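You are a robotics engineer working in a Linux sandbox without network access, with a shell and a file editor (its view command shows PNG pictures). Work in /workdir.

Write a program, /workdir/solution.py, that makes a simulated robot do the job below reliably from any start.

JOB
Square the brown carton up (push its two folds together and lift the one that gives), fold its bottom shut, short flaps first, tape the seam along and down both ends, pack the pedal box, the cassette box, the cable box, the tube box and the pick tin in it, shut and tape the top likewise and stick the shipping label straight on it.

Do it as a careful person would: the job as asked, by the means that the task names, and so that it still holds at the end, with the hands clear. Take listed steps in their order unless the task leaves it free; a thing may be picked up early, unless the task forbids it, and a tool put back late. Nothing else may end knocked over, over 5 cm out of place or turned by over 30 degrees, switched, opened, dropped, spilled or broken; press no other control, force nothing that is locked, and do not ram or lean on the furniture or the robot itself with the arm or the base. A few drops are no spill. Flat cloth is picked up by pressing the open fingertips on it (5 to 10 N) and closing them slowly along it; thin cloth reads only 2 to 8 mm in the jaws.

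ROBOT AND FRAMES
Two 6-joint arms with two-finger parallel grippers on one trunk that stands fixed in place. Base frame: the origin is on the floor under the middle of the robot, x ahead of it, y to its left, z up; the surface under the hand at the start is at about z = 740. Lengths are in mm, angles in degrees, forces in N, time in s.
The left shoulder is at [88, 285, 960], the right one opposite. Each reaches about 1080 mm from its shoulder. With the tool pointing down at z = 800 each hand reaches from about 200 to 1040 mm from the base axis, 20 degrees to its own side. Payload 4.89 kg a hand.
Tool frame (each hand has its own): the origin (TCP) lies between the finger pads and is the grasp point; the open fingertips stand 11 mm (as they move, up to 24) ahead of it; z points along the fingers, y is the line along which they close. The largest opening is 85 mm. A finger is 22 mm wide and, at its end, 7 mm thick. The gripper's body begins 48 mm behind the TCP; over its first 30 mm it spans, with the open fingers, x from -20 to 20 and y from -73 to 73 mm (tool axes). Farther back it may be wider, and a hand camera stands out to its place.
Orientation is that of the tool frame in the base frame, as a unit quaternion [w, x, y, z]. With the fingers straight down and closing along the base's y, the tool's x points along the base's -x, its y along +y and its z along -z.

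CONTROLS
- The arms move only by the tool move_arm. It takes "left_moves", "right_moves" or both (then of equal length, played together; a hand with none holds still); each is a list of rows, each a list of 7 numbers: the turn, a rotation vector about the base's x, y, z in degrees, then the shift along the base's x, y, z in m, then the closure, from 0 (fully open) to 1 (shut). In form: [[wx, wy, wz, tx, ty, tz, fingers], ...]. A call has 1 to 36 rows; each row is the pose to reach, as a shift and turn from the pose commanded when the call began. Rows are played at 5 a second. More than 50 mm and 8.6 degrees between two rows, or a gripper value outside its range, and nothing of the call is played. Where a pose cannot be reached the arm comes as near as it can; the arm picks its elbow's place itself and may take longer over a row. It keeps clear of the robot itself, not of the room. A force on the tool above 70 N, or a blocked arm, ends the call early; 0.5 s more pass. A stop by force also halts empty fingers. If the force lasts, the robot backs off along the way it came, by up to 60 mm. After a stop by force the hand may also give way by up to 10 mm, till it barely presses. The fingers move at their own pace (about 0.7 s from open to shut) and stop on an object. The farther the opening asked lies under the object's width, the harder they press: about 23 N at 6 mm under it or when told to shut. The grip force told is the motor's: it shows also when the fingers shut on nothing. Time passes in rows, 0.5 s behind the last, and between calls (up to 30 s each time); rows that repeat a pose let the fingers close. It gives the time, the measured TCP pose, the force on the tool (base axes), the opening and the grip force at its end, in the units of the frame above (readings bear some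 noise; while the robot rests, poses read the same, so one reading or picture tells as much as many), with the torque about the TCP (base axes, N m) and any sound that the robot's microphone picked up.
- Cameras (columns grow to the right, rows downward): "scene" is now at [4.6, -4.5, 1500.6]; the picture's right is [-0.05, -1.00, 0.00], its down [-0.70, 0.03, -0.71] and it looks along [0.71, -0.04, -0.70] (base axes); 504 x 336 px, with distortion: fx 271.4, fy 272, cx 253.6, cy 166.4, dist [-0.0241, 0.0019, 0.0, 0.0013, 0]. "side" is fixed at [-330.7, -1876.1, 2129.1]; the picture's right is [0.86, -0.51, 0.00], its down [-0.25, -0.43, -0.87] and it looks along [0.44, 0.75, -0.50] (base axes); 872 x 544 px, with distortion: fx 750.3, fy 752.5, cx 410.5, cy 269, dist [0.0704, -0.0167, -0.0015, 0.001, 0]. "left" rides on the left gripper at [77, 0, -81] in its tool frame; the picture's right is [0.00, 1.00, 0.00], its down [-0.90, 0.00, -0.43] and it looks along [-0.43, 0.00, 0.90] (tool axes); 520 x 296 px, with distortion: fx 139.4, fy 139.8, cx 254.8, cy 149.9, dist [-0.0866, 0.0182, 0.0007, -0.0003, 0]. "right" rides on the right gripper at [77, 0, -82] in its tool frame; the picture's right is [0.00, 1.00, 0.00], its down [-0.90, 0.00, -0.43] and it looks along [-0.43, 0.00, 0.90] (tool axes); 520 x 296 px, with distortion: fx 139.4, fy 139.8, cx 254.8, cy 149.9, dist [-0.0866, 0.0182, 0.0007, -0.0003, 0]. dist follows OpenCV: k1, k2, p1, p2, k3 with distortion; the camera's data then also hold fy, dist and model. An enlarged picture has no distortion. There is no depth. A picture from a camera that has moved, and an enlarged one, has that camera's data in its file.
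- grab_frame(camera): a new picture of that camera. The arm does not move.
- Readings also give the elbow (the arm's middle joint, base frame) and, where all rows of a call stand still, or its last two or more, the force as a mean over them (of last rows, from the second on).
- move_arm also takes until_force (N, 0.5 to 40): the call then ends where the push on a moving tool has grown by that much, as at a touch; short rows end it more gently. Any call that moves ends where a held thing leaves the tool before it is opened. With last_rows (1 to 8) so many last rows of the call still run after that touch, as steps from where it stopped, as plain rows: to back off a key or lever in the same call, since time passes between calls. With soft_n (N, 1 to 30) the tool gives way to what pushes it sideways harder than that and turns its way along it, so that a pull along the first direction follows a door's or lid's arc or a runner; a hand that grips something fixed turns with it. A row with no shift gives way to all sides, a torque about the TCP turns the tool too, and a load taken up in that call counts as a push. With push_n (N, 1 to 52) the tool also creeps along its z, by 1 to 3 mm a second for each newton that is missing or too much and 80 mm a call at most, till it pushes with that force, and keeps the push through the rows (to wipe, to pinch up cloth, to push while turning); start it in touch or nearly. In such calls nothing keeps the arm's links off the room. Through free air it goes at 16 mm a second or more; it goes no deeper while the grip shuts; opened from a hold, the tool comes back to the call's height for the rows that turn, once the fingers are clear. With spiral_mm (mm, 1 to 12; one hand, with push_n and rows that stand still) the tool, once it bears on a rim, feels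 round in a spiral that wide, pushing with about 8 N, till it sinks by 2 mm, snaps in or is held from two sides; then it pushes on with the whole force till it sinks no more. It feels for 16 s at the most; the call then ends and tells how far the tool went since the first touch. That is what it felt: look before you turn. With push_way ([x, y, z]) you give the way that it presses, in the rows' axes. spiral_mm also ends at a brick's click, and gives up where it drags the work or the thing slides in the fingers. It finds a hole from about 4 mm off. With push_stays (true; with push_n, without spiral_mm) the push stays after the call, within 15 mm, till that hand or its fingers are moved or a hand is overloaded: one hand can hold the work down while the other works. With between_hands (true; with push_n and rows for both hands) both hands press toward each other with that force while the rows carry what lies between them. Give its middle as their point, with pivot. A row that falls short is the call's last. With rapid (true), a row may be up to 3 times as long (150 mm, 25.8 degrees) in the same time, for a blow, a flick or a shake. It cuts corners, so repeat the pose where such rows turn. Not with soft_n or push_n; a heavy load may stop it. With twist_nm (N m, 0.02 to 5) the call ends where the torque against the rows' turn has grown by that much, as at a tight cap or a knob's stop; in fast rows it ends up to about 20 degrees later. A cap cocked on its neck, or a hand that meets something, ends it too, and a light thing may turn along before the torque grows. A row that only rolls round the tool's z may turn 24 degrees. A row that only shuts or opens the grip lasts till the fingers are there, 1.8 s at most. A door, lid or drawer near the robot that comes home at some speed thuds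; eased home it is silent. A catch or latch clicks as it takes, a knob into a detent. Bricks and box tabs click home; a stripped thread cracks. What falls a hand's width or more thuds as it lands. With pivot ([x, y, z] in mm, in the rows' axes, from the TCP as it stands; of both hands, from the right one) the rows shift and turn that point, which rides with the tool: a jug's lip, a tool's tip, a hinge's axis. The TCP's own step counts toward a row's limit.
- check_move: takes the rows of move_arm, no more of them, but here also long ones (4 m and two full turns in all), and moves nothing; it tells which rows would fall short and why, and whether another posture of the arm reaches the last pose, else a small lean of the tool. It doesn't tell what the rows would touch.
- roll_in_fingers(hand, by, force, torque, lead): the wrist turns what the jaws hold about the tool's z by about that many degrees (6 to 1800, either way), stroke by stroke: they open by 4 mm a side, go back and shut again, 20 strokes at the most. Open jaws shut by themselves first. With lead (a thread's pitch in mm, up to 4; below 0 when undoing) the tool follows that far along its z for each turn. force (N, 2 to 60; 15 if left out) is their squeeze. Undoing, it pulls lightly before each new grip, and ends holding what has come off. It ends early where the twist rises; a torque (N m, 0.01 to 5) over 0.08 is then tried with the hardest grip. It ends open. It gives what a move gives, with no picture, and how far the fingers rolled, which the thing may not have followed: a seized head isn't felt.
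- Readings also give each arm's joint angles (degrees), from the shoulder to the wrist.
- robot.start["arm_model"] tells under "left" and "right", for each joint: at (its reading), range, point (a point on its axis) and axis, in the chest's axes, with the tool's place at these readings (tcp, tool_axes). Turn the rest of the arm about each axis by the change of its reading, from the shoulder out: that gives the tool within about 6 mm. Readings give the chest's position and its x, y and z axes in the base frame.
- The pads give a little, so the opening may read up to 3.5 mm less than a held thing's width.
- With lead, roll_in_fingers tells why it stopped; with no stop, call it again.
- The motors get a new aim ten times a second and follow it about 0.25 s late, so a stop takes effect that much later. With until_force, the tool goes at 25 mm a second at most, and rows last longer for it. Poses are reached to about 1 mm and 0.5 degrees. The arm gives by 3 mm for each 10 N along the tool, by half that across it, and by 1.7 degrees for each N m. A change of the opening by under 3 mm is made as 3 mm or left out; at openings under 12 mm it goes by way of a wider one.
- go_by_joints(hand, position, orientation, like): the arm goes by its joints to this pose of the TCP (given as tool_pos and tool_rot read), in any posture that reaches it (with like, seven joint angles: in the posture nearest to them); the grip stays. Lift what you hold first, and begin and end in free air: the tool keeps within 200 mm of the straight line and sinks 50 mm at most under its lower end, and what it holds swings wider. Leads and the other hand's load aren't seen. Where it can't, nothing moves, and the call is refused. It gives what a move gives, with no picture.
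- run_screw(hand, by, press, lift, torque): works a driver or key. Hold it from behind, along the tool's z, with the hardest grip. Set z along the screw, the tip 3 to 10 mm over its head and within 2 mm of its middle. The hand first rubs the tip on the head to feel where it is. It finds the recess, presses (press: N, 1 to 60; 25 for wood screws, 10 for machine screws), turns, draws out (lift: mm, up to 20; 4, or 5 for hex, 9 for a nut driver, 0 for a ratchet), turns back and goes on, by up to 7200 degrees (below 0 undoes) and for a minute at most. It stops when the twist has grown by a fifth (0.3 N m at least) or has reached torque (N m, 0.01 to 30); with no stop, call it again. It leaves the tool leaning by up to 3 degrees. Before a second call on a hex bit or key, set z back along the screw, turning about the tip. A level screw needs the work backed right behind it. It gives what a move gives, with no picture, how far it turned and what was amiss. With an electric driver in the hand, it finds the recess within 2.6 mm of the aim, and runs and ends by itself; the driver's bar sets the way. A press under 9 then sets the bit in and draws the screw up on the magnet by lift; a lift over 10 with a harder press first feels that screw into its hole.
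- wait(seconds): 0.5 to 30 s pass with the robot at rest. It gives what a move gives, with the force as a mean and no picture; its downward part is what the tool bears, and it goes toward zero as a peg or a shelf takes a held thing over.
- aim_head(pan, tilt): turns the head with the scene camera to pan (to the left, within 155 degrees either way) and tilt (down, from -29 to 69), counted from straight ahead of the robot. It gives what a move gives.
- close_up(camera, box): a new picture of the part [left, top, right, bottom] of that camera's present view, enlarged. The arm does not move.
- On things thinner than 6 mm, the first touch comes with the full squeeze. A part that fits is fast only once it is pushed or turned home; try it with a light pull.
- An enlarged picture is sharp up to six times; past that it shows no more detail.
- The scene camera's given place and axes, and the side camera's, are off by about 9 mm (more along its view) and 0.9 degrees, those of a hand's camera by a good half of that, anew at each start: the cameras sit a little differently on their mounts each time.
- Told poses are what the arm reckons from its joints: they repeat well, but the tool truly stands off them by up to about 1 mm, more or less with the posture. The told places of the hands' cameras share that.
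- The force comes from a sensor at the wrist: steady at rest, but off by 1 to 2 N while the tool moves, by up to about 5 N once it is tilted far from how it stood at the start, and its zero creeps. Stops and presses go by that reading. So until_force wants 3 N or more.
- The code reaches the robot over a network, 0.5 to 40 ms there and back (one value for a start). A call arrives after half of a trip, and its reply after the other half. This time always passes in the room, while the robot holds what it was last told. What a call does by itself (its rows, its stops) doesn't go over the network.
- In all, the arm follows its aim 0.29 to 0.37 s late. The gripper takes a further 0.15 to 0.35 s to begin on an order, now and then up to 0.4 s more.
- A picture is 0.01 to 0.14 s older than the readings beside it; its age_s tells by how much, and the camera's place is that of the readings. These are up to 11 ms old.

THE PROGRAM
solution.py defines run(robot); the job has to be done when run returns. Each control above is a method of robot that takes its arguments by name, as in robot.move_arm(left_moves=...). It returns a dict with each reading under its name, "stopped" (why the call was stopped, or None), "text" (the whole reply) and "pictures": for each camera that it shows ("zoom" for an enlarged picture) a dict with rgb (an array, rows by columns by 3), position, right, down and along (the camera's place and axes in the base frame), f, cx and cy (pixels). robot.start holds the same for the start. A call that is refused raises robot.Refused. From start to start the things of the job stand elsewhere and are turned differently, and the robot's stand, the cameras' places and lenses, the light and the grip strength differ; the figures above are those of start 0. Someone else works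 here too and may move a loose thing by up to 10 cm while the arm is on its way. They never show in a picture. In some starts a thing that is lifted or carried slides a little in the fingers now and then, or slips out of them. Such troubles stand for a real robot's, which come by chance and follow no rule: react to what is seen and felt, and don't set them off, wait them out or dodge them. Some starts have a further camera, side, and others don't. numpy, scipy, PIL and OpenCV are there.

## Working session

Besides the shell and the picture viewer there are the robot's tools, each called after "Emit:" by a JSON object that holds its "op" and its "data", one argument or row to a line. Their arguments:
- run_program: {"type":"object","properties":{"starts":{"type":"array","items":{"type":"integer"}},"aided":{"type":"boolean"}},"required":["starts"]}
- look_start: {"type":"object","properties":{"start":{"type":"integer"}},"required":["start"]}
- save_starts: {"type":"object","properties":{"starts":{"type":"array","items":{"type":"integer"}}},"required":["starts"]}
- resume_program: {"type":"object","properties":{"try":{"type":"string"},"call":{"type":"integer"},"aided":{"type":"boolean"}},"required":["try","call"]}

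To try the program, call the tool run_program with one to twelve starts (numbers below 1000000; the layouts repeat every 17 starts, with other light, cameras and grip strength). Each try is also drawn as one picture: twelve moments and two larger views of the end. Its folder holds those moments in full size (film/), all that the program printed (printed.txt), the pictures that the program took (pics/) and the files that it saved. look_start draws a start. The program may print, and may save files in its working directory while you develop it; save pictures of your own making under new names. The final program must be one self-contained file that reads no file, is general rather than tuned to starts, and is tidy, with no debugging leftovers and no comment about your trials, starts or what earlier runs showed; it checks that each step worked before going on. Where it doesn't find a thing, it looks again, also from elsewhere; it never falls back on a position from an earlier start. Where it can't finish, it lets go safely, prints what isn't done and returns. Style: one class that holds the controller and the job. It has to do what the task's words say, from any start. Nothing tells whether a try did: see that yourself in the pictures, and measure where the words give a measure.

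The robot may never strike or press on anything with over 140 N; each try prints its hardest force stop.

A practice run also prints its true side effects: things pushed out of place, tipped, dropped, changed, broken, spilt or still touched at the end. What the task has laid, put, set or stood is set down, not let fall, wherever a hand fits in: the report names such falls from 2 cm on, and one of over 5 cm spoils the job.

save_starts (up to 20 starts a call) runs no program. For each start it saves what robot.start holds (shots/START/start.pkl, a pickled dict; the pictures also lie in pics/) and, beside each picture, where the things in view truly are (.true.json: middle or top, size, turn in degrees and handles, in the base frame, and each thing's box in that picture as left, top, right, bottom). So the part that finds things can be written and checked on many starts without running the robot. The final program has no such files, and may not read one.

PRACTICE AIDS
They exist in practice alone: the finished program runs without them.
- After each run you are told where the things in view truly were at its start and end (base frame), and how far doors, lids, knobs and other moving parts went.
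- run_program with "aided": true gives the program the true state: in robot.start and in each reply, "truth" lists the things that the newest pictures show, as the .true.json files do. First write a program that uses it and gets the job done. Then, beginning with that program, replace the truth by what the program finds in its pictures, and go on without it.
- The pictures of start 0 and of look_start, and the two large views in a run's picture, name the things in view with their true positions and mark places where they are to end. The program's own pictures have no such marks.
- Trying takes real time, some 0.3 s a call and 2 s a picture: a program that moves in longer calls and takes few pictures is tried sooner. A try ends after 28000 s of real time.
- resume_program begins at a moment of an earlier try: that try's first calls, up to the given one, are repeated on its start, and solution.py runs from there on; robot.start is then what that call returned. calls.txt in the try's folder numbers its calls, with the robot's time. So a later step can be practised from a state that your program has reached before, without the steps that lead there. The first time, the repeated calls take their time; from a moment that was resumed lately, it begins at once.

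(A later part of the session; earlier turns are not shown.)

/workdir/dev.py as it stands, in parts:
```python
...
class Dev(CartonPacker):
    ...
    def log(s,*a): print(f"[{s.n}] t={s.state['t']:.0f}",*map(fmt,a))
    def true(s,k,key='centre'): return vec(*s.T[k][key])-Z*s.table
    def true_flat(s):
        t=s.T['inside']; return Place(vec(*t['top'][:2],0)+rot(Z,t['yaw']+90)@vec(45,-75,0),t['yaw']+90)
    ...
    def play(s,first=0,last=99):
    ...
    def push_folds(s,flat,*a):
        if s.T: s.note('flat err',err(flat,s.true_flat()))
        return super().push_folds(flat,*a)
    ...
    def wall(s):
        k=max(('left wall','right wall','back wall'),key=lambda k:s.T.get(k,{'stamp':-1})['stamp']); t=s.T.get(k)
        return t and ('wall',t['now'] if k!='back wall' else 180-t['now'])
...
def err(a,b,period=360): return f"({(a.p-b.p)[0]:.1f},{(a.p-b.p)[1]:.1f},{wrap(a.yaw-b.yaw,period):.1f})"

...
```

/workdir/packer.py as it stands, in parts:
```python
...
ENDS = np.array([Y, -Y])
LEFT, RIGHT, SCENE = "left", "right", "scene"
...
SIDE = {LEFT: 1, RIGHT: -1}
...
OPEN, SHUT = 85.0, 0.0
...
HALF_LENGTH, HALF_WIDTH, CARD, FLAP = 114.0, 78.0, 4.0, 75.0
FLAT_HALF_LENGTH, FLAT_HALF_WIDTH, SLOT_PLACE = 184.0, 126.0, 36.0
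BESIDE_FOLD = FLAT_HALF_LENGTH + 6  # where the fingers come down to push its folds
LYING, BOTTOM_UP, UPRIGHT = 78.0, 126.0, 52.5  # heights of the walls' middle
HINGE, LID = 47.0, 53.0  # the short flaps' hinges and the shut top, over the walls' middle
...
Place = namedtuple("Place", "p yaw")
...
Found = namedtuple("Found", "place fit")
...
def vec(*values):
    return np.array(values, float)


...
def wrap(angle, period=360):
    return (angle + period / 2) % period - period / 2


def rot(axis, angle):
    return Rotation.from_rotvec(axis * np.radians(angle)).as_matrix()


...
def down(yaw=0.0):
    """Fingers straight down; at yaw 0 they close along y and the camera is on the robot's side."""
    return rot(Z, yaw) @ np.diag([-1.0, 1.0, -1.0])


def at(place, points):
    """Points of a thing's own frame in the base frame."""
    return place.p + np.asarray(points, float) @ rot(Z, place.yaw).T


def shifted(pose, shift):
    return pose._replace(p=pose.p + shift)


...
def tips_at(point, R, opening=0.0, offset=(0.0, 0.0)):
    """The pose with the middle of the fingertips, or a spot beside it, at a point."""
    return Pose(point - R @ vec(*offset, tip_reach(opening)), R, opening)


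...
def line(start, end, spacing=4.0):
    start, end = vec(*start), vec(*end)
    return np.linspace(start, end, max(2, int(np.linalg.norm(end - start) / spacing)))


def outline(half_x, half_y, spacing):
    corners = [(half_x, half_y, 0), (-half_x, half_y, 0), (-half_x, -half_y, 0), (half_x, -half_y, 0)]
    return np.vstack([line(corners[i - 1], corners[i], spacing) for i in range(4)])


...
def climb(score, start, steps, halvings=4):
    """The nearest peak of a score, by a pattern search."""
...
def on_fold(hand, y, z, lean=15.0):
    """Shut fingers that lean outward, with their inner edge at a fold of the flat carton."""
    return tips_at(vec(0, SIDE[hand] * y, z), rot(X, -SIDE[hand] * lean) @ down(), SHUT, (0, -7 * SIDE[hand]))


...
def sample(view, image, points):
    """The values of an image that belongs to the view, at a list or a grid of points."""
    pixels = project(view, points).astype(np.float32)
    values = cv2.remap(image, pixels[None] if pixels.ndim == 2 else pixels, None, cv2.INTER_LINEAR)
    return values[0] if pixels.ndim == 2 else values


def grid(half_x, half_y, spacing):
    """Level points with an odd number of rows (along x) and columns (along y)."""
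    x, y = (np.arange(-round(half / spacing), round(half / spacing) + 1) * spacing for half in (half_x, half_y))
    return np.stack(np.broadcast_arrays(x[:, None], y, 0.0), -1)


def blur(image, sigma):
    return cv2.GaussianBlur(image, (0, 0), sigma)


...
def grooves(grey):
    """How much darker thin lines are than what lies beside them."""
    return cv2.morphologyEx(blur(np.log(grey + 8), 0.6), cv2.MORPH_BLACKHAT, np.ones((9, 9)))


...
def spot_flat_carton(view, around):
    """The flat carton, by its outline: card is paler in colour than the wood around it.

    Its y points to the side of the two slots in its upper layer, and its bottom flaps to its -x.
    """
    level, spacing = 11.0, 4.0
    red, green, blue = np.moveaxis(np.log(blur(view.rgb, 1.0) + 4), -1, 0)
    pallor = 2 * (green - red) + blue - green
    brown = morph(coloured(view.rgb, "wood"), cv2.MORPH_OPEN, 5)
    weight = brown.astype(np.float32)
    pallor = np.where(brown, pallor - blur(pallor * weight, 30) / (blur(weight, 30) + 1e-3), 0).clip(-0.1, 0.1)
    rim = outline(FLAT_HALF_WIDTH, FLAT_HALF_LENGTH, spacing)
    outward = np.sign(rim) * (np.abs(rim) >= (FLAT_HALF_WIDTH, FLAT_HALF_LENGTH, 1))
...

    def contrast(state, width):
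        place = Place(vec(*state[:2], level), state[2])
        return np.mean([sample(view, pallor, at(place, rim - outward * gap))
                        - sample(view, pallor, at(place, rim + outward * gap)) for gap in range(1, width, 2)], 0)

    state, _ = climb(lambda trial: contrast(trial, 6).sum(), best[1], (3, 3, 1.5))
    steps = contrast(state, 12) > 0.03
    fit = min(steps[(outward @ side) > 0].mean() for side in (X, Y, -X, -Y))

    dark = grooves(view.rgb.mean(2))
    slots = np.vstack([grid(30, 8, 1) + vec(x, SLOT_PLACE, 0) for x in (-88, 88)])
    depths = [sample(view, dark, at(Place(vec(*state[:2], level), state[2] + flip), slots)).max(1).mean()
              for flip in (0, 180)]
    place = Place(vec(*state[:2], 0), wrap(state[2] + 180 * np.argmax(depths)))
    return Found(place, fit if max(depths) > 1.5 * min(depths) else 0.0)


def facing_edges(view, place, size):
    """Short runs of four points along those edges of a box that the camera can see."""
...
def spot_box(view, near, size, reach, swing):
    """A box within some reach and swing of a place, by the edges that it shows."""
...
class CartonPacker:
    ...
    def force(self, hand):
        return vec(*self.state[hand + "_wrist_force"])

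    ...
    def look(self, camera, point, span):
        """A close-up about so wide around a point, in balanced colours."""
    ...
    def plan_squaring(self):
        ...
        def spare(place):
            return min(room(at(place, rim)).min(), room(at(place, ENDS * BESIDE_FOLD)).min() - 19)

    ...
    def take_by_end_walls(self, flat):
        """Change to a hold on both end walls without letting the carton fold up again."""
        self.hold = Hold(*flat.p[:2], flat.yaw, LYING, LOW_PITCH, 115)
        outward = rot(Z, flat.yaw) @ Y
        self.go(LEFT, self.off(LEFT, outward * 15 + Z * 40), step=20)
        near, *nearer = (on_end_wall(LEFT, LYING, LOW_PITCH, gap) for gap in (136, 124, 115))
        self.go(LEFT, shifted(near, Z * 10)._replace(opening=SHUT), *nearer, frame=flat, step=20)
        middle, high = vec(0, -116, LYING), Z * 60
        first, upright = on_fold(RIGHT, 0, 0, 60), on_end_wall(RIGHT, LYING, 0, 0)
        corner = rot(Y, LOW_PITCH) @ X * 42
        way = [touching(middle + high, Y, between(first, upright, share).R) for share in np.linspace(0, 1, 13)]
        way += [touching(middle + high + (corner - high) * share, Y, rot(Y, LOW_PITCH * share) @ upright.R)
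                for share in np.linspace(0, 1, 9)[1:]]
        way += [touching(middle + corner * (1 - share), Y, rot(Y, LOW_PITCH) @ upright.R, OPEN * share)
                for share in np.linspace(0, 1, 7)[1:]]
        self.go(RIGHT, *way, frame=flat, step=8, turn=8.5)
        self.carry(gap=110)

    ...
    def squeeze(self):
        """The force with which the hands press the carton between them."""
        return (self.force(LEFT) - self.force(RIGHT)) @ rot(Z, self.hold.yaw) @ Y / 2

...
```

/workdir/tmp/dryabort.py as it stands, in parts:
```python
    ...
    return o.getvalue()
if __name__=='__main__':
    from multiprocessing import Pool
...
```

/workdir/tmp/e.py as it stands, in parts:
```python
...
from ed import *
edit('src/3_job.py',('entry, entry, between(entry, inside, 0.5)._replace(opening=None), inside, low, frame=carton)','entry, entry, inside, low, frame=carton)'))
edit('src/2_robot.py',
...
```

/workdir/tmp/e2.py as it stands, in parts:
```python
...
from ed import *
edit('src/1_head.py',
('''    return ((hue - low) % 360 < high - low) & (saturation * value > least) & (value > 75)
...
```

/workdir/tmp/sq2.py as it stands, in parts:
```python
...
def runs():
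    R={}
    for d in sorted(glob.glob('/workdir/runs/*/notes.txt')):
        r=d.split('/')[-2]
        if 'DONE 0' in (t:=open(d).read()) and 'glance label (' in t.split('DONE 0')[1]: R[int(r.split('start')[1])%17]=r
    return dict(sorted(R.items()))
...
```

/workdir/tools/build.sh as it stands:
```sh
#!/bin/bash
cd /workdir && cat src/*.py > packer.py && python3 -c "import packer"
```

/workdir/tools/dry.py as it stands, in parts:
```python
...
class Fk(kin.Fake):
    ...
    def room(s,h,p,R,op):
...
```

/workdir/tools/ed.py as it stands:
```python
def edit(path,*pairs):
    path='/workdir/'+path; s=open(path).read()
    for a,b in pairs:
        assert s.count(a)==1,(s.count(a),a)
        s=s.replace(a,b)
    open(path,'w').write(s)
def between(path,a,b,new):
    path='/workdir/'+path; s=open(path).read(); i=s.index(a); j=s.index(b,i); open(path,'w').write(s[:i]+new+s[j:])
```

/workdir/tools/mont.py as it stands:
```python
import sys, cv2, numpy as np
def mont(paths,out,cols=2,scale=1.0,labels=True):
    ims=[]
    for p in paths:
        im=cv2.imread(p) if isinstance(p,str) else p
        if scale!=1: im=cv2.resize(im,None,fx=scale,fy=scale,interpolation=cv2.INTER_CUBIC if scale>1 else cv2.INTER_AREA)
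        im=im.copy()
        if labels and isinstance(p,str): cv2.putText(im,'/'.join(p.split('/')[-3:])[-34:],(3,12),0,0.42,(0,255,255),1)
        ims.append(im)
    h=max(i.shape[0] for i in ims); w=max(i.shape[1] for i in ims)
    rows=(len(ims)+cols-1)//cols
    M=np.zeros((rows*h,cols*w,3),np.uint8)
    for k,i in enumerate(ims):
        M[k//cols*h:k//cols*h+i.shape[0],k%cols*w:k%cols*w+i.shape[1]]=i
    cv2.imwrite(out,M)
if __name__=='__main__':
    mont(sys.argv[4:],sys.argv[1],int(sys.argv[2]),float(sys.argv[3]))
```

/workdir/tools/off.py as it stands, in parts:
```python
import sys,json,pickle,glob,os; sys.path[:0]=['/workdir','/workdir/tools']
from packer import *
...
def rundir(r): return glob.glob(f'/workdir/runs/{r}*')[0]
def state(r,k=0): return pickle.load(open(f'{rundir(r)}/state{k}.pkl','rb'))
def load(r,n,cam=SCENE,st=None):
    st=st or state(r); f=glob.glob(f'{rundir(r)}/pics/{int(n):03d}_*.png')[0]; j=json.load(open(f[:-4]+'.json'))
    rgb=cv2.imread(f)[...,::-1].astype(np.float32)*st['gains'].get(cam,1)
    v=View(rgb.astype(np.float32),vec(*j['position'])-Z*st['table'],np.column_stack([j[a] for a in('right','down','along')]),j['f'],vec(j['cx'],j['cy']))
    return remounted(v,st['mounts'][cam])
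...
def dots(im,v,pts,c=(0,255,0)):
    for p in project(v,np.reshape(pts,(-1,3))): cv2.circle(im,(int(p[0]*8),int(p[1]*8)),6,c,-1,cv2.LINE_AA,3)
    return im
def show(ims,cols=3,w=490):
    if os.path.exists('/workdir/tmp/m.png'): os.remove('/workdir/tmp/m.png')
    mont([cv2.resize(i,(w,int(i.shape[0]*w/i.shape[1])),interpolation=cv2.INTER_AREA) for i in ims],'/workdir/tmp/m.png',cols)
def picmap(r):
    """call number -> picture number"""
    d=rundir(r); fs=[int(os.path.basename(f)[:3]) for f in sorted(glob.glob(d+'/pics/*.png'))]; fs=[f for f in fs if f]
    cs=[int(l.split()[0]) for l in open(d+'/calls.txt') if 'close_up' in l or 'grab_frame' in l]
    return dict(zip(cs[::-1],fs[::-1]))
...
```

```bash
cd /workdir && sed -n 775,812p packer.py; cat > tmp/flatset.py <<'E'
"""flat carton pictures with truth, and the picture of the first hold"""
import sys,re; sys.path.insert(0,'/workdir/tools')
from off import *
def cases():
    out=[]
    for f in sorted(glob.glob('/workdir/runs/*/notes.txt')):
        d=os.path.dirname(f); r=os.path.basename(d); L=open(f).read().split('\n')
        if not os.path.exists(d+'/state0.pkl'): continue
        ks=[i for i,l in enumerate(L) if 'flat err' in l]
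        if not ks: continue
        i=ks[-1]; g=[l for l in L[:i] if 'glance flat' in l and '(' in l][-2:]
        num=lambda l: vec(*map(float,re.search(r'\(([^)]*)\)',l)[1].split(',')))
        n=[int(l[1:l.index(']')]) for l in g]
        out.append(dict(run=r,calls=n,err=num(L[i]),est=num(g[0]),fit=float(g[0].split()[-1])))
    return out
if __name__=='__main__':
    for c in cases()[-6:]: print(c)
    print(len(cases()), sorted(c['fit'] for c in cases()))
E
python3 tmp/flatset.py
```

```text
def spot_box(view, near, size, reach, swing):
    """A box within some reach and swing of a place, by the edges that it shows."""
    red, green, blue = np.moveaxis(np.log(view.rgb + 8), -1, 0)
    look, runs = np.dstack([green, 2 * (red - green), blue - green]), facing_edges(view, near, size)

    def edge_meter(sigma):
        smooth = blur(look, sigma) * sigma / 8
        slopes = [cv2.Sobel(smooth, -1, *order) for order in ((1, 0), (0, 1))]

        def meter(states):
            turns = Rotation.from_rotvec(np.radians(states[:, 2:]) * Z).as_matrix()
            middles = np.column_stack([states[:, :2], np.full(len(states), near.p[2])])
            points = runs.reshape(-1, 3) @ turns.transpose(0, 2, 1) + middles[:, None]
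            pixels = project(view, points).reshape(len(states), -1, 4, 2)
            along = pixels[:, :, -1] - pixels[:, :, 0]
            along /= np.linalg.norm(along, axis=-1, keepdims=True)
            dx, dy = (sample(view, slope, points).reshape(len(states), -1, 4, 3) for slope in slopes)
            across = dx.mean(2) * along[..., 1:] - dy.mean(2) * along[..., :1]
            return np.linalg.norm(across, axis=-1) / (np.sqrt((dx ** 2 + dy ** 2).sum(-1)).mean(-1) + 0.03)

        return meter

    shifts, swings = np.arange(-reach, reach + 1, 6.0), np.arange(-swing, swing + 1, 3.0)
    states = np.array(list(product(shifts, shifts, swings))) + (*near.p[:2], near.yaw)
    rough, fine = edge_meter(3.0), edge_meter(1.0)
    scores = np.concatenate([rough(part).mean(1) for part in np.array_split(states, len(states) // 2000 + 1)])
    state, _ = max((climb(lambda trial: fine(trial[None]).mean(), start, (2, 2, 1))
                    for start in states[np.argsort(-scores)[:5]]), key=lambda result: result[1])
    return Found(Place(vec(*state[:2], near.p[2]), state[2]), np.mean(fine(state[None]) > 0.3))


def match_patch(anchor, view, patch, half_size):
    """Where another view shows a level patch of the anchor view, or None."""
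    spacing, search = 0.7, 45

    def detail(source, margin=0, scale=1):Traceback (most recent call last):
  File "/workdir/tmp/flatset.py", line 17, in <module>
    for c in cases()[-6:]: print(c)
             ~~~~~^^
  File "/workdir/tmp/flatset.py", line 14, in cases
    out.append(dict(run=r,calls=n,err=num(L[i]),est=num(g[0]),fit=float(g[0].split()[-1])))
                                                        ~^^^
IndexError: list index out of range
```

```bash
cd /workdir && python3 - <<'E'
import re
s=open('tmp/flatset.py').read()
s=s.replace("        num=lambda","        if len(g)<2: continue\n        num=lambda")
open('tmp/flatset.py','w').write(s)
E
python3 tmp/flatset.py; cat > tmp/flat1.py <<'E'
from flatset import *
ims=[]
for c in cases():
    if c['fit']>0.62 and c['run']!='107_start90': continue
    st=state(c['run']); v=pic(c['run'],c['calls'][0],st=st)
    f=spot_flat_carton(v,vec(*c['est'][:2],0)); t=Place(f.place.p-vec(*c['err'][:2],0),f.place.yaw-c['err'][2])
    print(c['run'],c['err'],c['fit'],f)
    im=bgr(v); rim=outline(126,184,14)
    dots(im,v,at(f.place,rim+Z*11),(0,0,255)); dots(im,v,at(t,rim+Z*11),(0,255,0)); ims.append(im)
show(ims[-6:],3,498)
E
cd tmp && python3 flat1.py
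```

```text
{'run': '097_start79', 'calls': [74, 76], 'err': array([-2.6, -1.6,  1.1]), 'est': array([718. , -60. ,   4.1]), 'fit': 0.91}
{'run': '100_start88', 'calls': [81, 84], 'err': array([-0.5, -1.6, -1.1]), 'est': array([658. , -35. ,  -0.1]), 'fit': 0.0}
{'run': '107_start90', 'calls': [73, 75], 'err': array([-1. ,  1.3,  1.5]), 'est': array([693. ,  -3. ,  -0.5]), 'fit': 0.87}
{'run': '107_start91', 'calls': [75, 77], 'err': array([-2.1, -0.1,  0.9]), 'est': array([694. ,  18. ,   2.9]), 'fit': 0.95}
{'run': '107_start94', 'calls': [75, 77], 'err': array([-0.6,  0.7,  0.4]), 'est': array([715. ,  78. ,   0.4]), 'fit': 1.0}
{'run': '110_start115', 'calls': [74, 76], 'err': array([-10.9,  -0.4,  -1. ]), 'est': array([707., -70.,   0.]), 'fit': 0.44}
51 [0.0, 0.44, 0.8, 0.82, 0.84, 0.85, 0.85, 0.86, 0.86, 0.87, 0.88, 0.88, 0.88, 0.89, 0.9, 0.9, 0.9, 0.91, 0.91, 0.91, 0.91, 0.91, 0.92, 0.92, 0.92, 0.92, 0.92, 0.92, 0.93, 0.93, 0.94, 0.94, 0.94, 0.95, 0.95, 0.95, 0.95, 0.95, 0.95, 0.95, 0.95, 0.97, 0.97, 0.97, 0.97, 0.97, 0.98, 0.98, 0.98, 0.98, 1.0]
100_start88 [-0.5 -1.6 -1.1] 0.0 Found(place=Place(p=array([657.8, -34.8,   0. ]), yaw=np.float64(-0.09375)), fit=0.0)
107_start90 [-1.   1.3  1.5] 0.87 Found(place=Place(p=array([693. ,  -3.4,   0. ]), yaw=np.float64(-0.1875)), fit=np.float64(0.9361702127659575))
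110_start115 [-10.9  -0.4  -1. ] 0.44 Found(place=Place(p=array([707.4, -69.4,   0. ]), yaw=np.float64(0.0)), fit=np.float64(0.43617021276595747))
```

View /workdir/tmp/m.png

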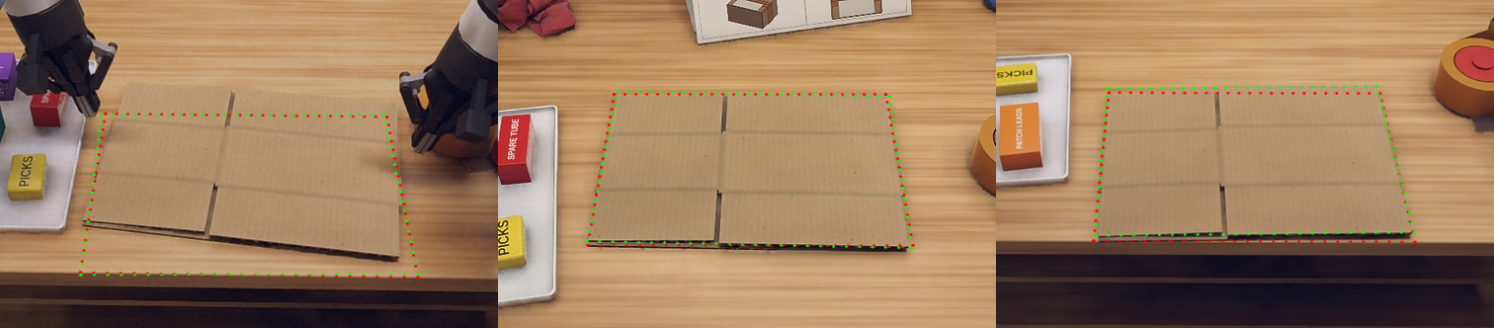

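```bash
cd /workdir/tmp; cat > flat2.py <<'E'
from flatset import *
def by_slots(view,place):
    dark=grooves(view.rgb.mean(2)).clip(0,0.3)
    xs=np.arange(-150,151,2.0); weight=np.where((abs(xs)>51)&(abs(xs)<126),1,-1)
    pts=np.column_stack([xs,np.full_like(xs,SLOT_PLACE),np.full_like(xs,9)])
    def score(s):
        return sample(view,blur(dark,1.0),at(Place(vec(*s[:2],0),s[2]),pts))@weight
    s,_=climb(score,(*place.p[:2],place.yaw),(4,2,1))
    return Place(vec(*s[:2],0),s[2])
R=[]
for c in cases():
    if c['fit']==0: continue
    st=state(c['run']); v=pic(c['run'],c['calls'][0],st=st)
    f=spot_flat_carton(v,vec(*c['est'][:2],0)); t=Place(vec(*(c['est']-c['err'])[:2],0),c['est'][2]-c['err'][2])
    a=spot_box(v,shifted(f.place,Z*5.5),(252,368,11),12,3); b=by_slots(v,f.place)
    e=lambda p: [*(p.p-t.p)[:2],wrap(p.yaw-t.yaw)]
    R.append(e(f.place)+e(a.place)+[a.fit*10]+e(b))
R=np.array(R); print(R[-8:]); print('mean',R.mean(0)); print('sd  ',R.std(0)); print('min ',R.min(0)); print('max ',R.max(0))
E
python3 flat2.py
```

```text
[[ -3.5  -1.4   0.8   1.2   1.3  -0.8   9.4   1.5  -1.2  -0.4]
 [ -2.6  -0.6   1.3   0.2   0.9   1.    9.3   2.2   0.4   0.2]
 [ -0.7  -2.   -0.7  -0.8   0.3   0.    9.3   0.3  -2.4  -0.3]
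 [ -2.2  -1.8   1.1   1.5   1.6  -0.1   9.4   1.3  -1.9  -0.1]
 [ -1.    0.9   1.8   1.    3.3   1.1   9.7   2.    0.8   0.6]
 [ -1.5  -0.7   0.9   1.    2.    0.1   9.4   2.   -0.7  -0.5]
 [ -0.1   0.5   0.4   2.6   2.8   0.1   9.3   2.1   0.8   0.4]
 [-10.5   0.2  -1.    1.2   2.5  -0.1   9.7   1.3  -1.    0. ]]
mean [-2.2 -0.5  0.6  0.1  1.7  0.2  9.5  0.9 -0.6  0. ]
sd   [1.8 1.  0.8 1.5 1.6 0.5 0.3 1.1 1.1 0.3]
min  [-10.5  -2.   -1.   -2.2  -3.1  -0.8   8.8  -2.1  -2.8  -0.5]
max  [1.5 1.8 1.8 2.7 4.5 1.1 9.9 2.9 2.2 0.6]
```

```bash
cd /workdir/tmp && cat > hold1.py <<'E'
from flatset import *
R=[];ims=[]
for c in cases():
    if c['fit']==0 or c['run']<'092': continue
    r=c['run']; st=state(r); pm=picmap(r); k=min(n for n in pm if n>c['calls'][1]); v=pic(r,k,st=st)
    flat=Place(vec(*c['est'][:2],LYING),c['est'][2]); size=(2*FLAT_HALF_WIDTH,2*HALF_LENGTH,2*HALF_WIDTH)
    a=spot_box(v,flat,size,12,3); b=spot_box(v,flat,size,30,9)
    ends=((at(b.place,ENDS*HALF_LENGTH)-flat.p)@rot(Z,flat.yaw))[:,0]
    print(r,k-c['calls'][1],f'{a.fit:.2f} {b.fit:.2f}',ends,'err',c['err'])
    if r[-2:] in('15','90','73'): im=bgr(v); dots(im,v,facing_edges(v,b.place,size).reshape(-1,3)[::2]@rot(Z,b.place.yaw).T+b.place.p); ims.append(im)
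show(ims,3,498)
E
python3 hold1.py
```

```text
092_start51 8 0.88 0.88 [-0.1 18.3] err [-3.6 -1.8  0.7]
092_start55 8 0.90 0.90 [-1.6 16.3] err [-2.8  1.4  1.6]
092_start56 8 0.91 0.91 [-1.  15.9] err [-2.9 -0.5  1.8]
092_start57 8 0.86 0.86 [-3.9 15.7] err [-2.7 -0.2  1.4]
092_start58 8 0.74 0.74 [ 0.1 21.9] err [-2.9 -0.3  1.3]
092_start60 8 0.67 0.67 [-9.3  7.1] err [ 0.  -0.8 -0.6]
094_start24 8 0.70 0.70 [-0.5 21.1] err [-3.3 -2.   1. ]
094_start45 8 0.90 0.90 [-4.  14.7] err [-1.1  0.4 -0.8]
094_start46 8 0.86 0.86 [-3.3 17.3] err [-0.3 -1.1 -0.6]
094_start55 8 0.89 0.89 [-0.1 17.6] err [-2.4  1.2  1.8]
094_start57 8 0.89 0.89 [-3.5 15.1] err [-2.1  0.4  1.6]
094_start58 8 0.70 0.65 [-0.2 21.9] err [-3.5 -0.3  1.2]
095_start61 8 0.91 0.91 [-0.9 18. ] err [-1.7 -1.6  0.4]
095_start62 8 0.75 0.72 [ 1.2 23.1] err [-1.6 -0.  -0.2]
095_start63 8 0.79 0.79 [ 0.2 17.6] err [ 0.1  0.2 -0.3]
095_start64 8 0.81 0.81 [ 1.1 18.4] err [-3.7 -0.4  1.4]
095_start66 8 0.96 0.96 [-1.3 16.4] err [-1.  -0.1  0.1]
095_start67 8 0.72 0.72 [-10.    3.9] err [-2.7 -1.3  1.2]
095_start68 8 0.74 0.74 [ 0.6 23.4] err [-4.5  0.1  1.5]
096_start61 8 0.89 0.89 [ 0.8 18.7] err [-2.6 -1.9  0.1]
096_start62 8 0.72 0.76 [-10.6   9.5] err [ 0.7 -0.9  0. ]
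096_start63 8 0.97 0.97 [-1.  15.9] err [0.3 0.1 0.1]
096_start64 8 0.79 0.75 [ 1.2 23.1] err [-4.4 -0.8  1.1]
096_start65 8 0.89 0.89 [-4.9 18.9] err [-1.9  0.1  0.7]
096_start66 8 0.88 0.88 [-1.7 18.6] err [-0.9  0.8  0.4]
096_start67 8 0.76 0.76 [ 2.1 24.5] err [-3.3 -2.   0.9]
096_start69 8 0.91 0.91 [ 0.3 20.9] err [-3.5 -0.8  0.9]
097_start70 8 0.84 0.84 [-3.3 17.6] err [-2.6 -1.1  0.8]
097_start71 8 0.91 0.91 [-0.6 17.3] err [-1.3 -0.4  0.5]
097_start72 8 0.75 0.75 [-3.4 18. ] err [-2.4 -0.2  0.8]
097_start73 8 0.88 0.88 [-3.7 15.7] err [-4.5  0.5  1.3]
097_start74 8 0.75 0.75 [ 3.4 23.3] err [-0.4 -1.9 -0.3]
097_start75 8 0.91 0.91 [-4.1 17.7] err [-3.2 -0.3  1.3]
097_start76 8 0.93 0.93 [ 0.  17.4] err [-2.9 -1.6  0.4]
097_start77 8 0.70 0.69 [-10.8  13. ] err [-2.5  0.   1.3]
097_start78 8 0.74 0.74 [ 1.2 24.5] err [-0.6 -1.6 -0.7]
097_start79 8 0.91 0.91 [-3.3 16.3] err [-2.6 -1.6  1.1]
107_start90 8 0.75 0.75 [ 1.2 20.8] err [-1.   1.3  1.5]
107_start91 8 0.72 0.74 [-7.6 14.3] err [-2.1 -0.1  0.9]
107_start94 8 0.85 0.85 [-1.8 18.8] err [-0.6  0.7  0.4]
110_start115 8 0.66 0.72 [20.6 46.4] err [-10.9  -0.4  -1. ]
```

View /workdir/tmp/m.png

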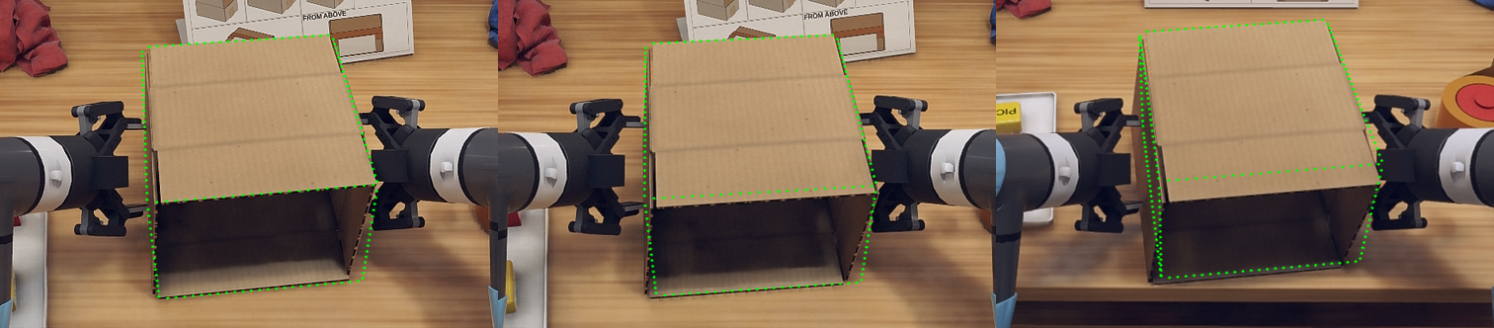

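```bash
cd /workdir; cp src/1_head.py tmp/1_head_108.py; cp src/3_job.py tmp/3_job_108.py; grep -n "BESIDE_FOLD\|on_fold" src/*.py; python3 - <<'E'
import sys; sys.path.insert(0,'tools')
from ed import edit
edit('src/1_head.py',
('''BESIDE_FOLD = FLAT_HALF_LENGTH + 6  # where the fingers come down to push its folds
''','''ALONG_FOLD, BESIDE_FOLD = 18.0, FLAT_HALF_LENGTH + 6  # where the fingers come down to push its folds
'''),
('''    return tips_at(vec(0, SIDE[hand] * y, z), rot(X, -SIDE[hand] * lean) @ down(), SHUT, (0, -7 * SIDE[hand]))
''','''    side = SIDE[hand]
    return tips_at(vec(ALONG_FOLD, side * y, z), rot(X, -side * lean) @ down(), SHUT, (0, -7 * side))
'''),
('''    """The flat carton, by its outline: card is paler in colour than the wood around it.

    Its y points to the side of the two slots in its upper layer, and its bottom flaps to its -x.
''','''    """The flat carton: by its outline, as card is paler in colour than wood, then more exactly by its two slots.

    Its y points to the side of these slots in its upper layer, and its bottom flaps to its -x.
'''),
('''    def contrast(state, width):
        place = Place(vec(*state[:2], level), state[2])
        return np.mean([sample(view, pallor, at(place, rim - outward * gap))
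                        - sample(view, pallor, at(place, rim + outward * gap)) for gap in range(1, width, 2)], 0)

    state, _ = climb(lambda trial: contrast(trial, 6).sum(), best[1], (3, 3, 1.5))
    steps = contrast(state, 12) > 0.03
    fit = min(steps[(outward @ side) > 0].mean() for side in (X, Y, -X, -Y))

    dark = grooves(view.rgb.mean(2))
    slots = np.vstack([grid(30, 8, 1) + vec(x, SLOT_PLACE, 0) for x in (-88, 88)])
    depths = [sample(view, dark, at(Place(vec(*state[:2], level), state[2] + flip), slots)).max(1).mean()
              for flip in (0, 180)]
    place = Place(vec(*state[:2], 0), wrap(state[2] + 180 * np.argmax(depths)))
    return Found(place, fit if max(depths) > 1.5 * min(depths) else 0.0)
''','''    def on_card(image, state, spots):
        return sample(view, image, at(Place(vec(*state[:2], level), state[2]), spots))

    def contrast(state, width):
        return np.mean([on_card(pallor, state, rim - outward * gap) - on_card(pallor, state, rim + outward * gap)
                        for gap in range(1, width, 2)], 0)

    state, _ = climb(lambda trial: contrast(trial, 6).sum(), best[1], (3, 3, 1.5))
    dark = grooves(view.rgb.mean(2))
    slots = np.vstack([grid(30, 8, 1) + vec(x, SLOT_PLACE, 0) for x in (-88, 88)])
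    depths = [on_card(dark, state + Z * flip, slots).max(1).mean() for flip in (0, 180)]

    dark, through = blur(dark.clip(0, 0.3), 1.0), line((-150, SLOT_PLACE, -2), (150, SLOT_PLACE, -2), 2)
    in_slot = np.sign(FLAP / 2 - np.abs(np.abs(through[:, 0]) - FLAT_HALF_WIDTH + FLAP / 2))
    state, _ = climb(lambda trial: on_card(dark, trial, through) @ in_slot, state + Z * 180 * np.argmax(depths),
                     (4, 2, 1))
    steps = contrast(state, 12) > 0.03
    fit = min(steps[(outward @ side) > 0].mean() for side in (X, Y, -X, -Y))
    return Found(Place(vec(*state[:2], 0), wrap(state[2])), fit if max(depths) > 1.5 * min(depths) else 0.0)
'''))
edit('src/3_job.py',
('''room(at(place, ENDS * BESIDE_FOLD)).min() - 19)''','''room(at(place, ENDS * BESIDE_FOLD + X * ALONG_FOLD)).min() - 19)'''),
('''middle, high = vec(0, -116, LYING), Z * 60''','''middle, high = vec(0, -116, LYING), vec(ALONG_FOLD, 0, 60)'''))
E
sh tools/build.sh; awk 'length>120' packer.py; cat > tmp/flat3.py <<'E'
from flatset import *
import importlib.util
sp=importlib.util.spec_from_file_location('old','/workdir/tmp/solution_108.py'); old=importlib.util.module_from_spec(sp); sp.loader.exec_module(old)
from multiprocessing import Pool
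def one(r):
    st=state(r); out=[]
    for l in open(rundir(r)+'/notes.txt'):
        if 'glance flat' in l and '(' in l:
            n=int(l[1:l.index(']')]); e=vec(*map(float,re.search(r'\(([^)]*)\)',l)[1].split(',')))
            try: v=pic(r,n,st=st)
            except KeyError: continue
            if v.origin[2]<700: continue
            a=old.spot_flat_carton(v,vec(*e[:2],0)); b=spot_flat_carton(v,vec(*e[:2],0))
            out.append((r,n,a.place.yaw,a.fit,b.fit,*((b.place.p-a.place.p)@rot(Z,a.place.yaw))[:2],wrap(b.place.yaw-a.place.yaw)))
    return out
if __name__=='__main__':
    cv2.setNumThreads(1)
    R=[x for o in Pool(4).map(one,[c['run'] for c in cases() if c['run']>'092']) for x in o]
    pickle.dump(R,open('/workdir/tmp/flat3.pkl','wb'))
    print(len(R))
    for x in R:
        if max(x[3:5])>.4 and (abs(x[5])>7 or abs(x[6])>4 or abs(x[7])>2.5 or x[4]<x[3]-.2 or min(x[3:5])<.5): print(x[0],x[1],' '.join(f'{k:.2f}' for k in x[2:]))
    A=np.array([x[2:] for x in R if x[3]>.4]); print(A.mean(0),A.std(0))
E
cd tmp; nproc; time python3 flat3.py
```

```text
src/1_head.py:34:BESIDE_FOLD = FLAT_HALF_LENGTH + 6  # where the fingers come down to push its folds
src/1_head.py:216:def on_fold(hand, y, z, lean=15.0):
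src/3_job.py:10:            return min(room(at(place, rim)).min(), room(at(place, ENDS * BESIDE_FOLD)).min() - 19)
src/3_job.py:65:        if not self.move([on_fold(LEFT, BESIDE_FOLD, 7)], [on_fold(RIGHT, BESIDE_FOLD, 7)], flat, 20, until_force=7):
src/3_job.py:67:        self.move([on_fold(LEFT, y, 4) for y in (BESIDE_FOLD, FLAT_HALF_LENGTH - 2)],
src/3_job.py:68:                  [on_fold(RIGHT, y, 7) for y in (BESIDE_FOLD, FLAT_HALF_LENGTH - 2)], flat, step=4)
src/3_job.py:73:            left.append(on_fold(LEFT, y, 4 + 14 * (sin(lean) - sin(15)), lean))
src/3_job.py:74:            right.append(on_fold(RIGHT, y, 2 + 148 * sin(angle), np.interp(angle, (35, 90), (15, 60))))
src/3_job.py:86:        first, upright = on_fold(RIGHT, 0, 0, 60), on_end_wall(RIGHT, LYING, 0, 0)
src/3_job.py:105:            hand: [on_fold(hand, BESIDE_FOLD, z) for z in (150, 60, 60)] for hand in SIDE}), LEFT, RIGHT)
2
261
092_start55 46 70.78 0.93 0.58 -0.22 -4.31 -0.06
092_start55 62 70.78 0.91 0.62 -0.10 -4.27 -0.06
092_start55 64 70.88 0.43 0.43 -0.65 -4.99 -0.12
092_start55 74 10.31 0.42 0.46 4.05 -1.50 -1.38
092_start55 85 1.69 0.98 0.77 3.98 -0.87 -1.38
092_start56 64 11.91 0.38 0.42 2.20 -2.89 -1.38
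092_start58 66 0.75 0.46 0.38 0.46 -3.38 0.31
094_start45 67 29.81 0.42 0.34 -1.49 1.43 1.62
094_start45 80 8.34 0.42 0.43 0.21 -0.28 0.00
094_start46 64 23.25 0.45 0.29 0.03 -4.37 -1.62
094_start55 46 70.88 0.93 0.51 -0.02 -4.51 -0.12
094_start55 65 70.88 0.93 0.51 -0.02 -4.51 -0.12
094_start55 67 70.69 0.44 0.36 -1.31 -4.96 0.00
094_start55 79 9.75 0.42 0.42 4.49 -1.91 -1.38
094_start55 88 1.78 0.95 0.69 4.48 -0.64 -1.25
094_start55 90 1.78 0.97 0.68 5.22 -0.91 -1.25
094_start58 77 0.66 0.42 0.38 0.74 -0.51 0.50
095_start61 77 6.00 0.42 0.35 1.49 -0.16 0.38
095_start62 76 8.34 0.49 0.48 -2.60 -0.50 -0.06
095_start63 75 4.50 0.42 0.42 1.97 -0.41 0.56
095_start64 66 -0.56 0.51 0.49 -0.25 -0.25 0.50
095_start67 64 37.88 0.49 0.48 0.61 0.79 2.06
095_start67 76 6.56 0.94 0.73 5.99 -0.44 -1.44
095_start68 64 -3.00 0.49 0.45 -0.18 -1.26 0.38
096_start61 77 1.50 0.37 0.42 2.43 -2.69 -0.38
096_start62 65 29.91 0.48 0.48 -2.75 1.73 2.00
096_start62 77 5.81 0.49 0.49 0.15 -1.02 -0.06
096_start65 65 169.50 0.43 0.35 -4.77 -4.44 1.75
096_start65 75 101.16 0.91 0.48 -0.18 -6.08 0.00
096_start65 77 101.06 0.44 0.44 0.08 -6.13 0.00
096_start67 64 37.78 0.52 0.45 0.44 -5.56 -1.50
096_start69 64 43.22 0.66 0.55 4.16 -5.80 -1.06
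097_start71 65 -2.44 0.49 0.50 1.05 -1.08 0.19
097_start72 47 70.78 0.95 0.26 0.47 -5.13 -0.06
097_start72 63 70.78 0.97 0.31 0.15 -4.98 -0.06
097_start72 65 70.50 0.43 0.35 -0.85 -5.08 0.19
097_start72 74 10.03 0.95 0.70 4.32 -1.40 -1.38
097_start72 76 10.03 0.42 0.43 4.71 -2.10 -1.50
097_start73 75 1.31 0.97 0.77 4.24 -0.60 -1.31
097_start74 64 20.16 0.34 0.42 -2.13 -3.61 -1.44
097_start76 46 98.44 0.97 0.42 0.12 -6.84 0.06
097_start76 62 98.53 0.97 0.48 -0.14 -6.81 -0.06
097_start76 64 98.34 0.51 0.49 -0.03 -7.07 0.19
097_start76 76 34.88 0.45 0.45 2.51 -6.02 -2.12
097_start78 65 19.88 0.40 0.45 -1.96 -2.48 -0.12
097_start78 77 3.66 0.43 0.49 1.64 -1.73 0.12
100_start88 79 -7.97 0.44 0.35 0.76 -0.02 0.62
100_start88 84 -8.06 0.43 0.44 -0.27 0.09 0.69
107_start90 65 12.00 0.45 0.46 1.93 -2.97 -1.38
110_start115 74 0.00 0.44 0.84 11.75 -1.12 1.06
110_start115 76 -0.19 0.44 0.69 13.00 -1.21 1.25
[13.5  0.8  0.8  2.2 -1.1 -0.5] [28.3  0.2  0.2  2.2  1.8  0.8]
real	0m51.598s
user	1m40.128s
sys	0m1.437s
```

```bash
cd /workdir && python3 - <<'E'
import sys; sys.path.insert(0,'tools')
from ed import edit
edit('src/1_head.py',
('''    state, _ = climb(lambda trial: contrast(trial, 6).sum(), best[1], (3, 3, 1.5))
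    dark = grooves(view.rgb.mean(2))
''','''    def fit(state):
        steps = contrast(state, 12) > 0.03
        return min(steps[(outward @ side) > 0].mean() for side in (X, Y, -X, -Y))

    rough, _ = climb(lambda trial: contrast(trial, 6).sum(), best[1], (3, 3, 1.5))
    dark = grooves(view.rgb.mean(2))
'''),
('''on_card(dark, state + Z * flip, slots)''','''on_card(dark, rough + Z * flip, slots)'''),
('''    state, _ = climb(lambda trial: on_card(dark, trial, through) @ in_slot, state + Z * 180 * np.argmax(depths),
                     (4, 2, 1))
    steps = contrast(state, 12) > 0.03
    fit = min(steps[(outward @ side) > 0].mean() for side in (X, Y, -X, -Y))
    return Found(Place(vec(*state[:2], 0), wrap(state[2])), fit if max(depths) > 1.5 * min(depths) else 0.0)
''','''    exact, _ = climb(lambda trial: on_card(dark, trial, through) @ in_slot, rough + Z * 180 * np.argmax(depths),
                     (4, 2, 1))
    place = Place(vec(*exact[:2], 0), wrap(exact[2]))
    return Found(place, max(fit(rough), fit(exact)) if max(depths) > 1.5 * min(depths) else 0.0)
'''))
E
sh tools/build.sh; awk 'length>120' packer.py; cd tmp; python3 flat3.py >/dev/null; python3 - <<'E'
import pickle, numpy as np
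R=pickle.load(open('/workdir/tmp/flat3.pkl','rb'))
print('lost',[x[:5] for x in R if x[3]>.4>=x[4]]); print('gained',[(x[0],x[1],round(x[3],2),round(x[4],2)) for x in R if x[3]<=.4<x[4]])
E
cd ..; cat > solution.py <<'E'
import sys; sys.path[:0]=['/workdir','/workdir/tmp']
from dev import *
class W(Dev):
    def walls(s):
        n=s.n; s.look(SCENE,vec(s.hold.x,s.hold.y,s.hold.level),560); h=Place(vec(s.hold.x,s.hold.y,0),s.hold.yaw)
        return [(k[0],(s.true(k)-h.p)@rot(Z,h.yaw)-Z*s.hold.level,s.T[k]['now']) for k in ('left wall','right wall') if k in s.T and s.T[k]['stamp']>n]
    def tip_over(s,level):
        s.log('hold',s.squeeze(),s.force(RIGHT),s.walls()); super().tip_over(level); s.log('turned',s.squeeze(),s.walls())
    def set_down(s,level):
        s.log('before set down',s.squeeze()); super().set_down(level)
    def push_folds(s,flat,*a):
        s.log('flat err',err(flat,s.true_flat())); return super().push_folds(flat,*a)
def run(robot):
    s=W(robot); s.play(0,1); s.log(s.wall())
E
```

```text
lost []
gained [('092_start56', 64, np.float64(0.38), np.float64(0.42)), ('096_start61', 77, np.float64(0.37), np.float64(0.42)), ('097_start74', 64, np.float64(0.34), np.float64(0.42)), ('097_start78', 65, np.float64(0.4), np.float64(0.45))]
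```

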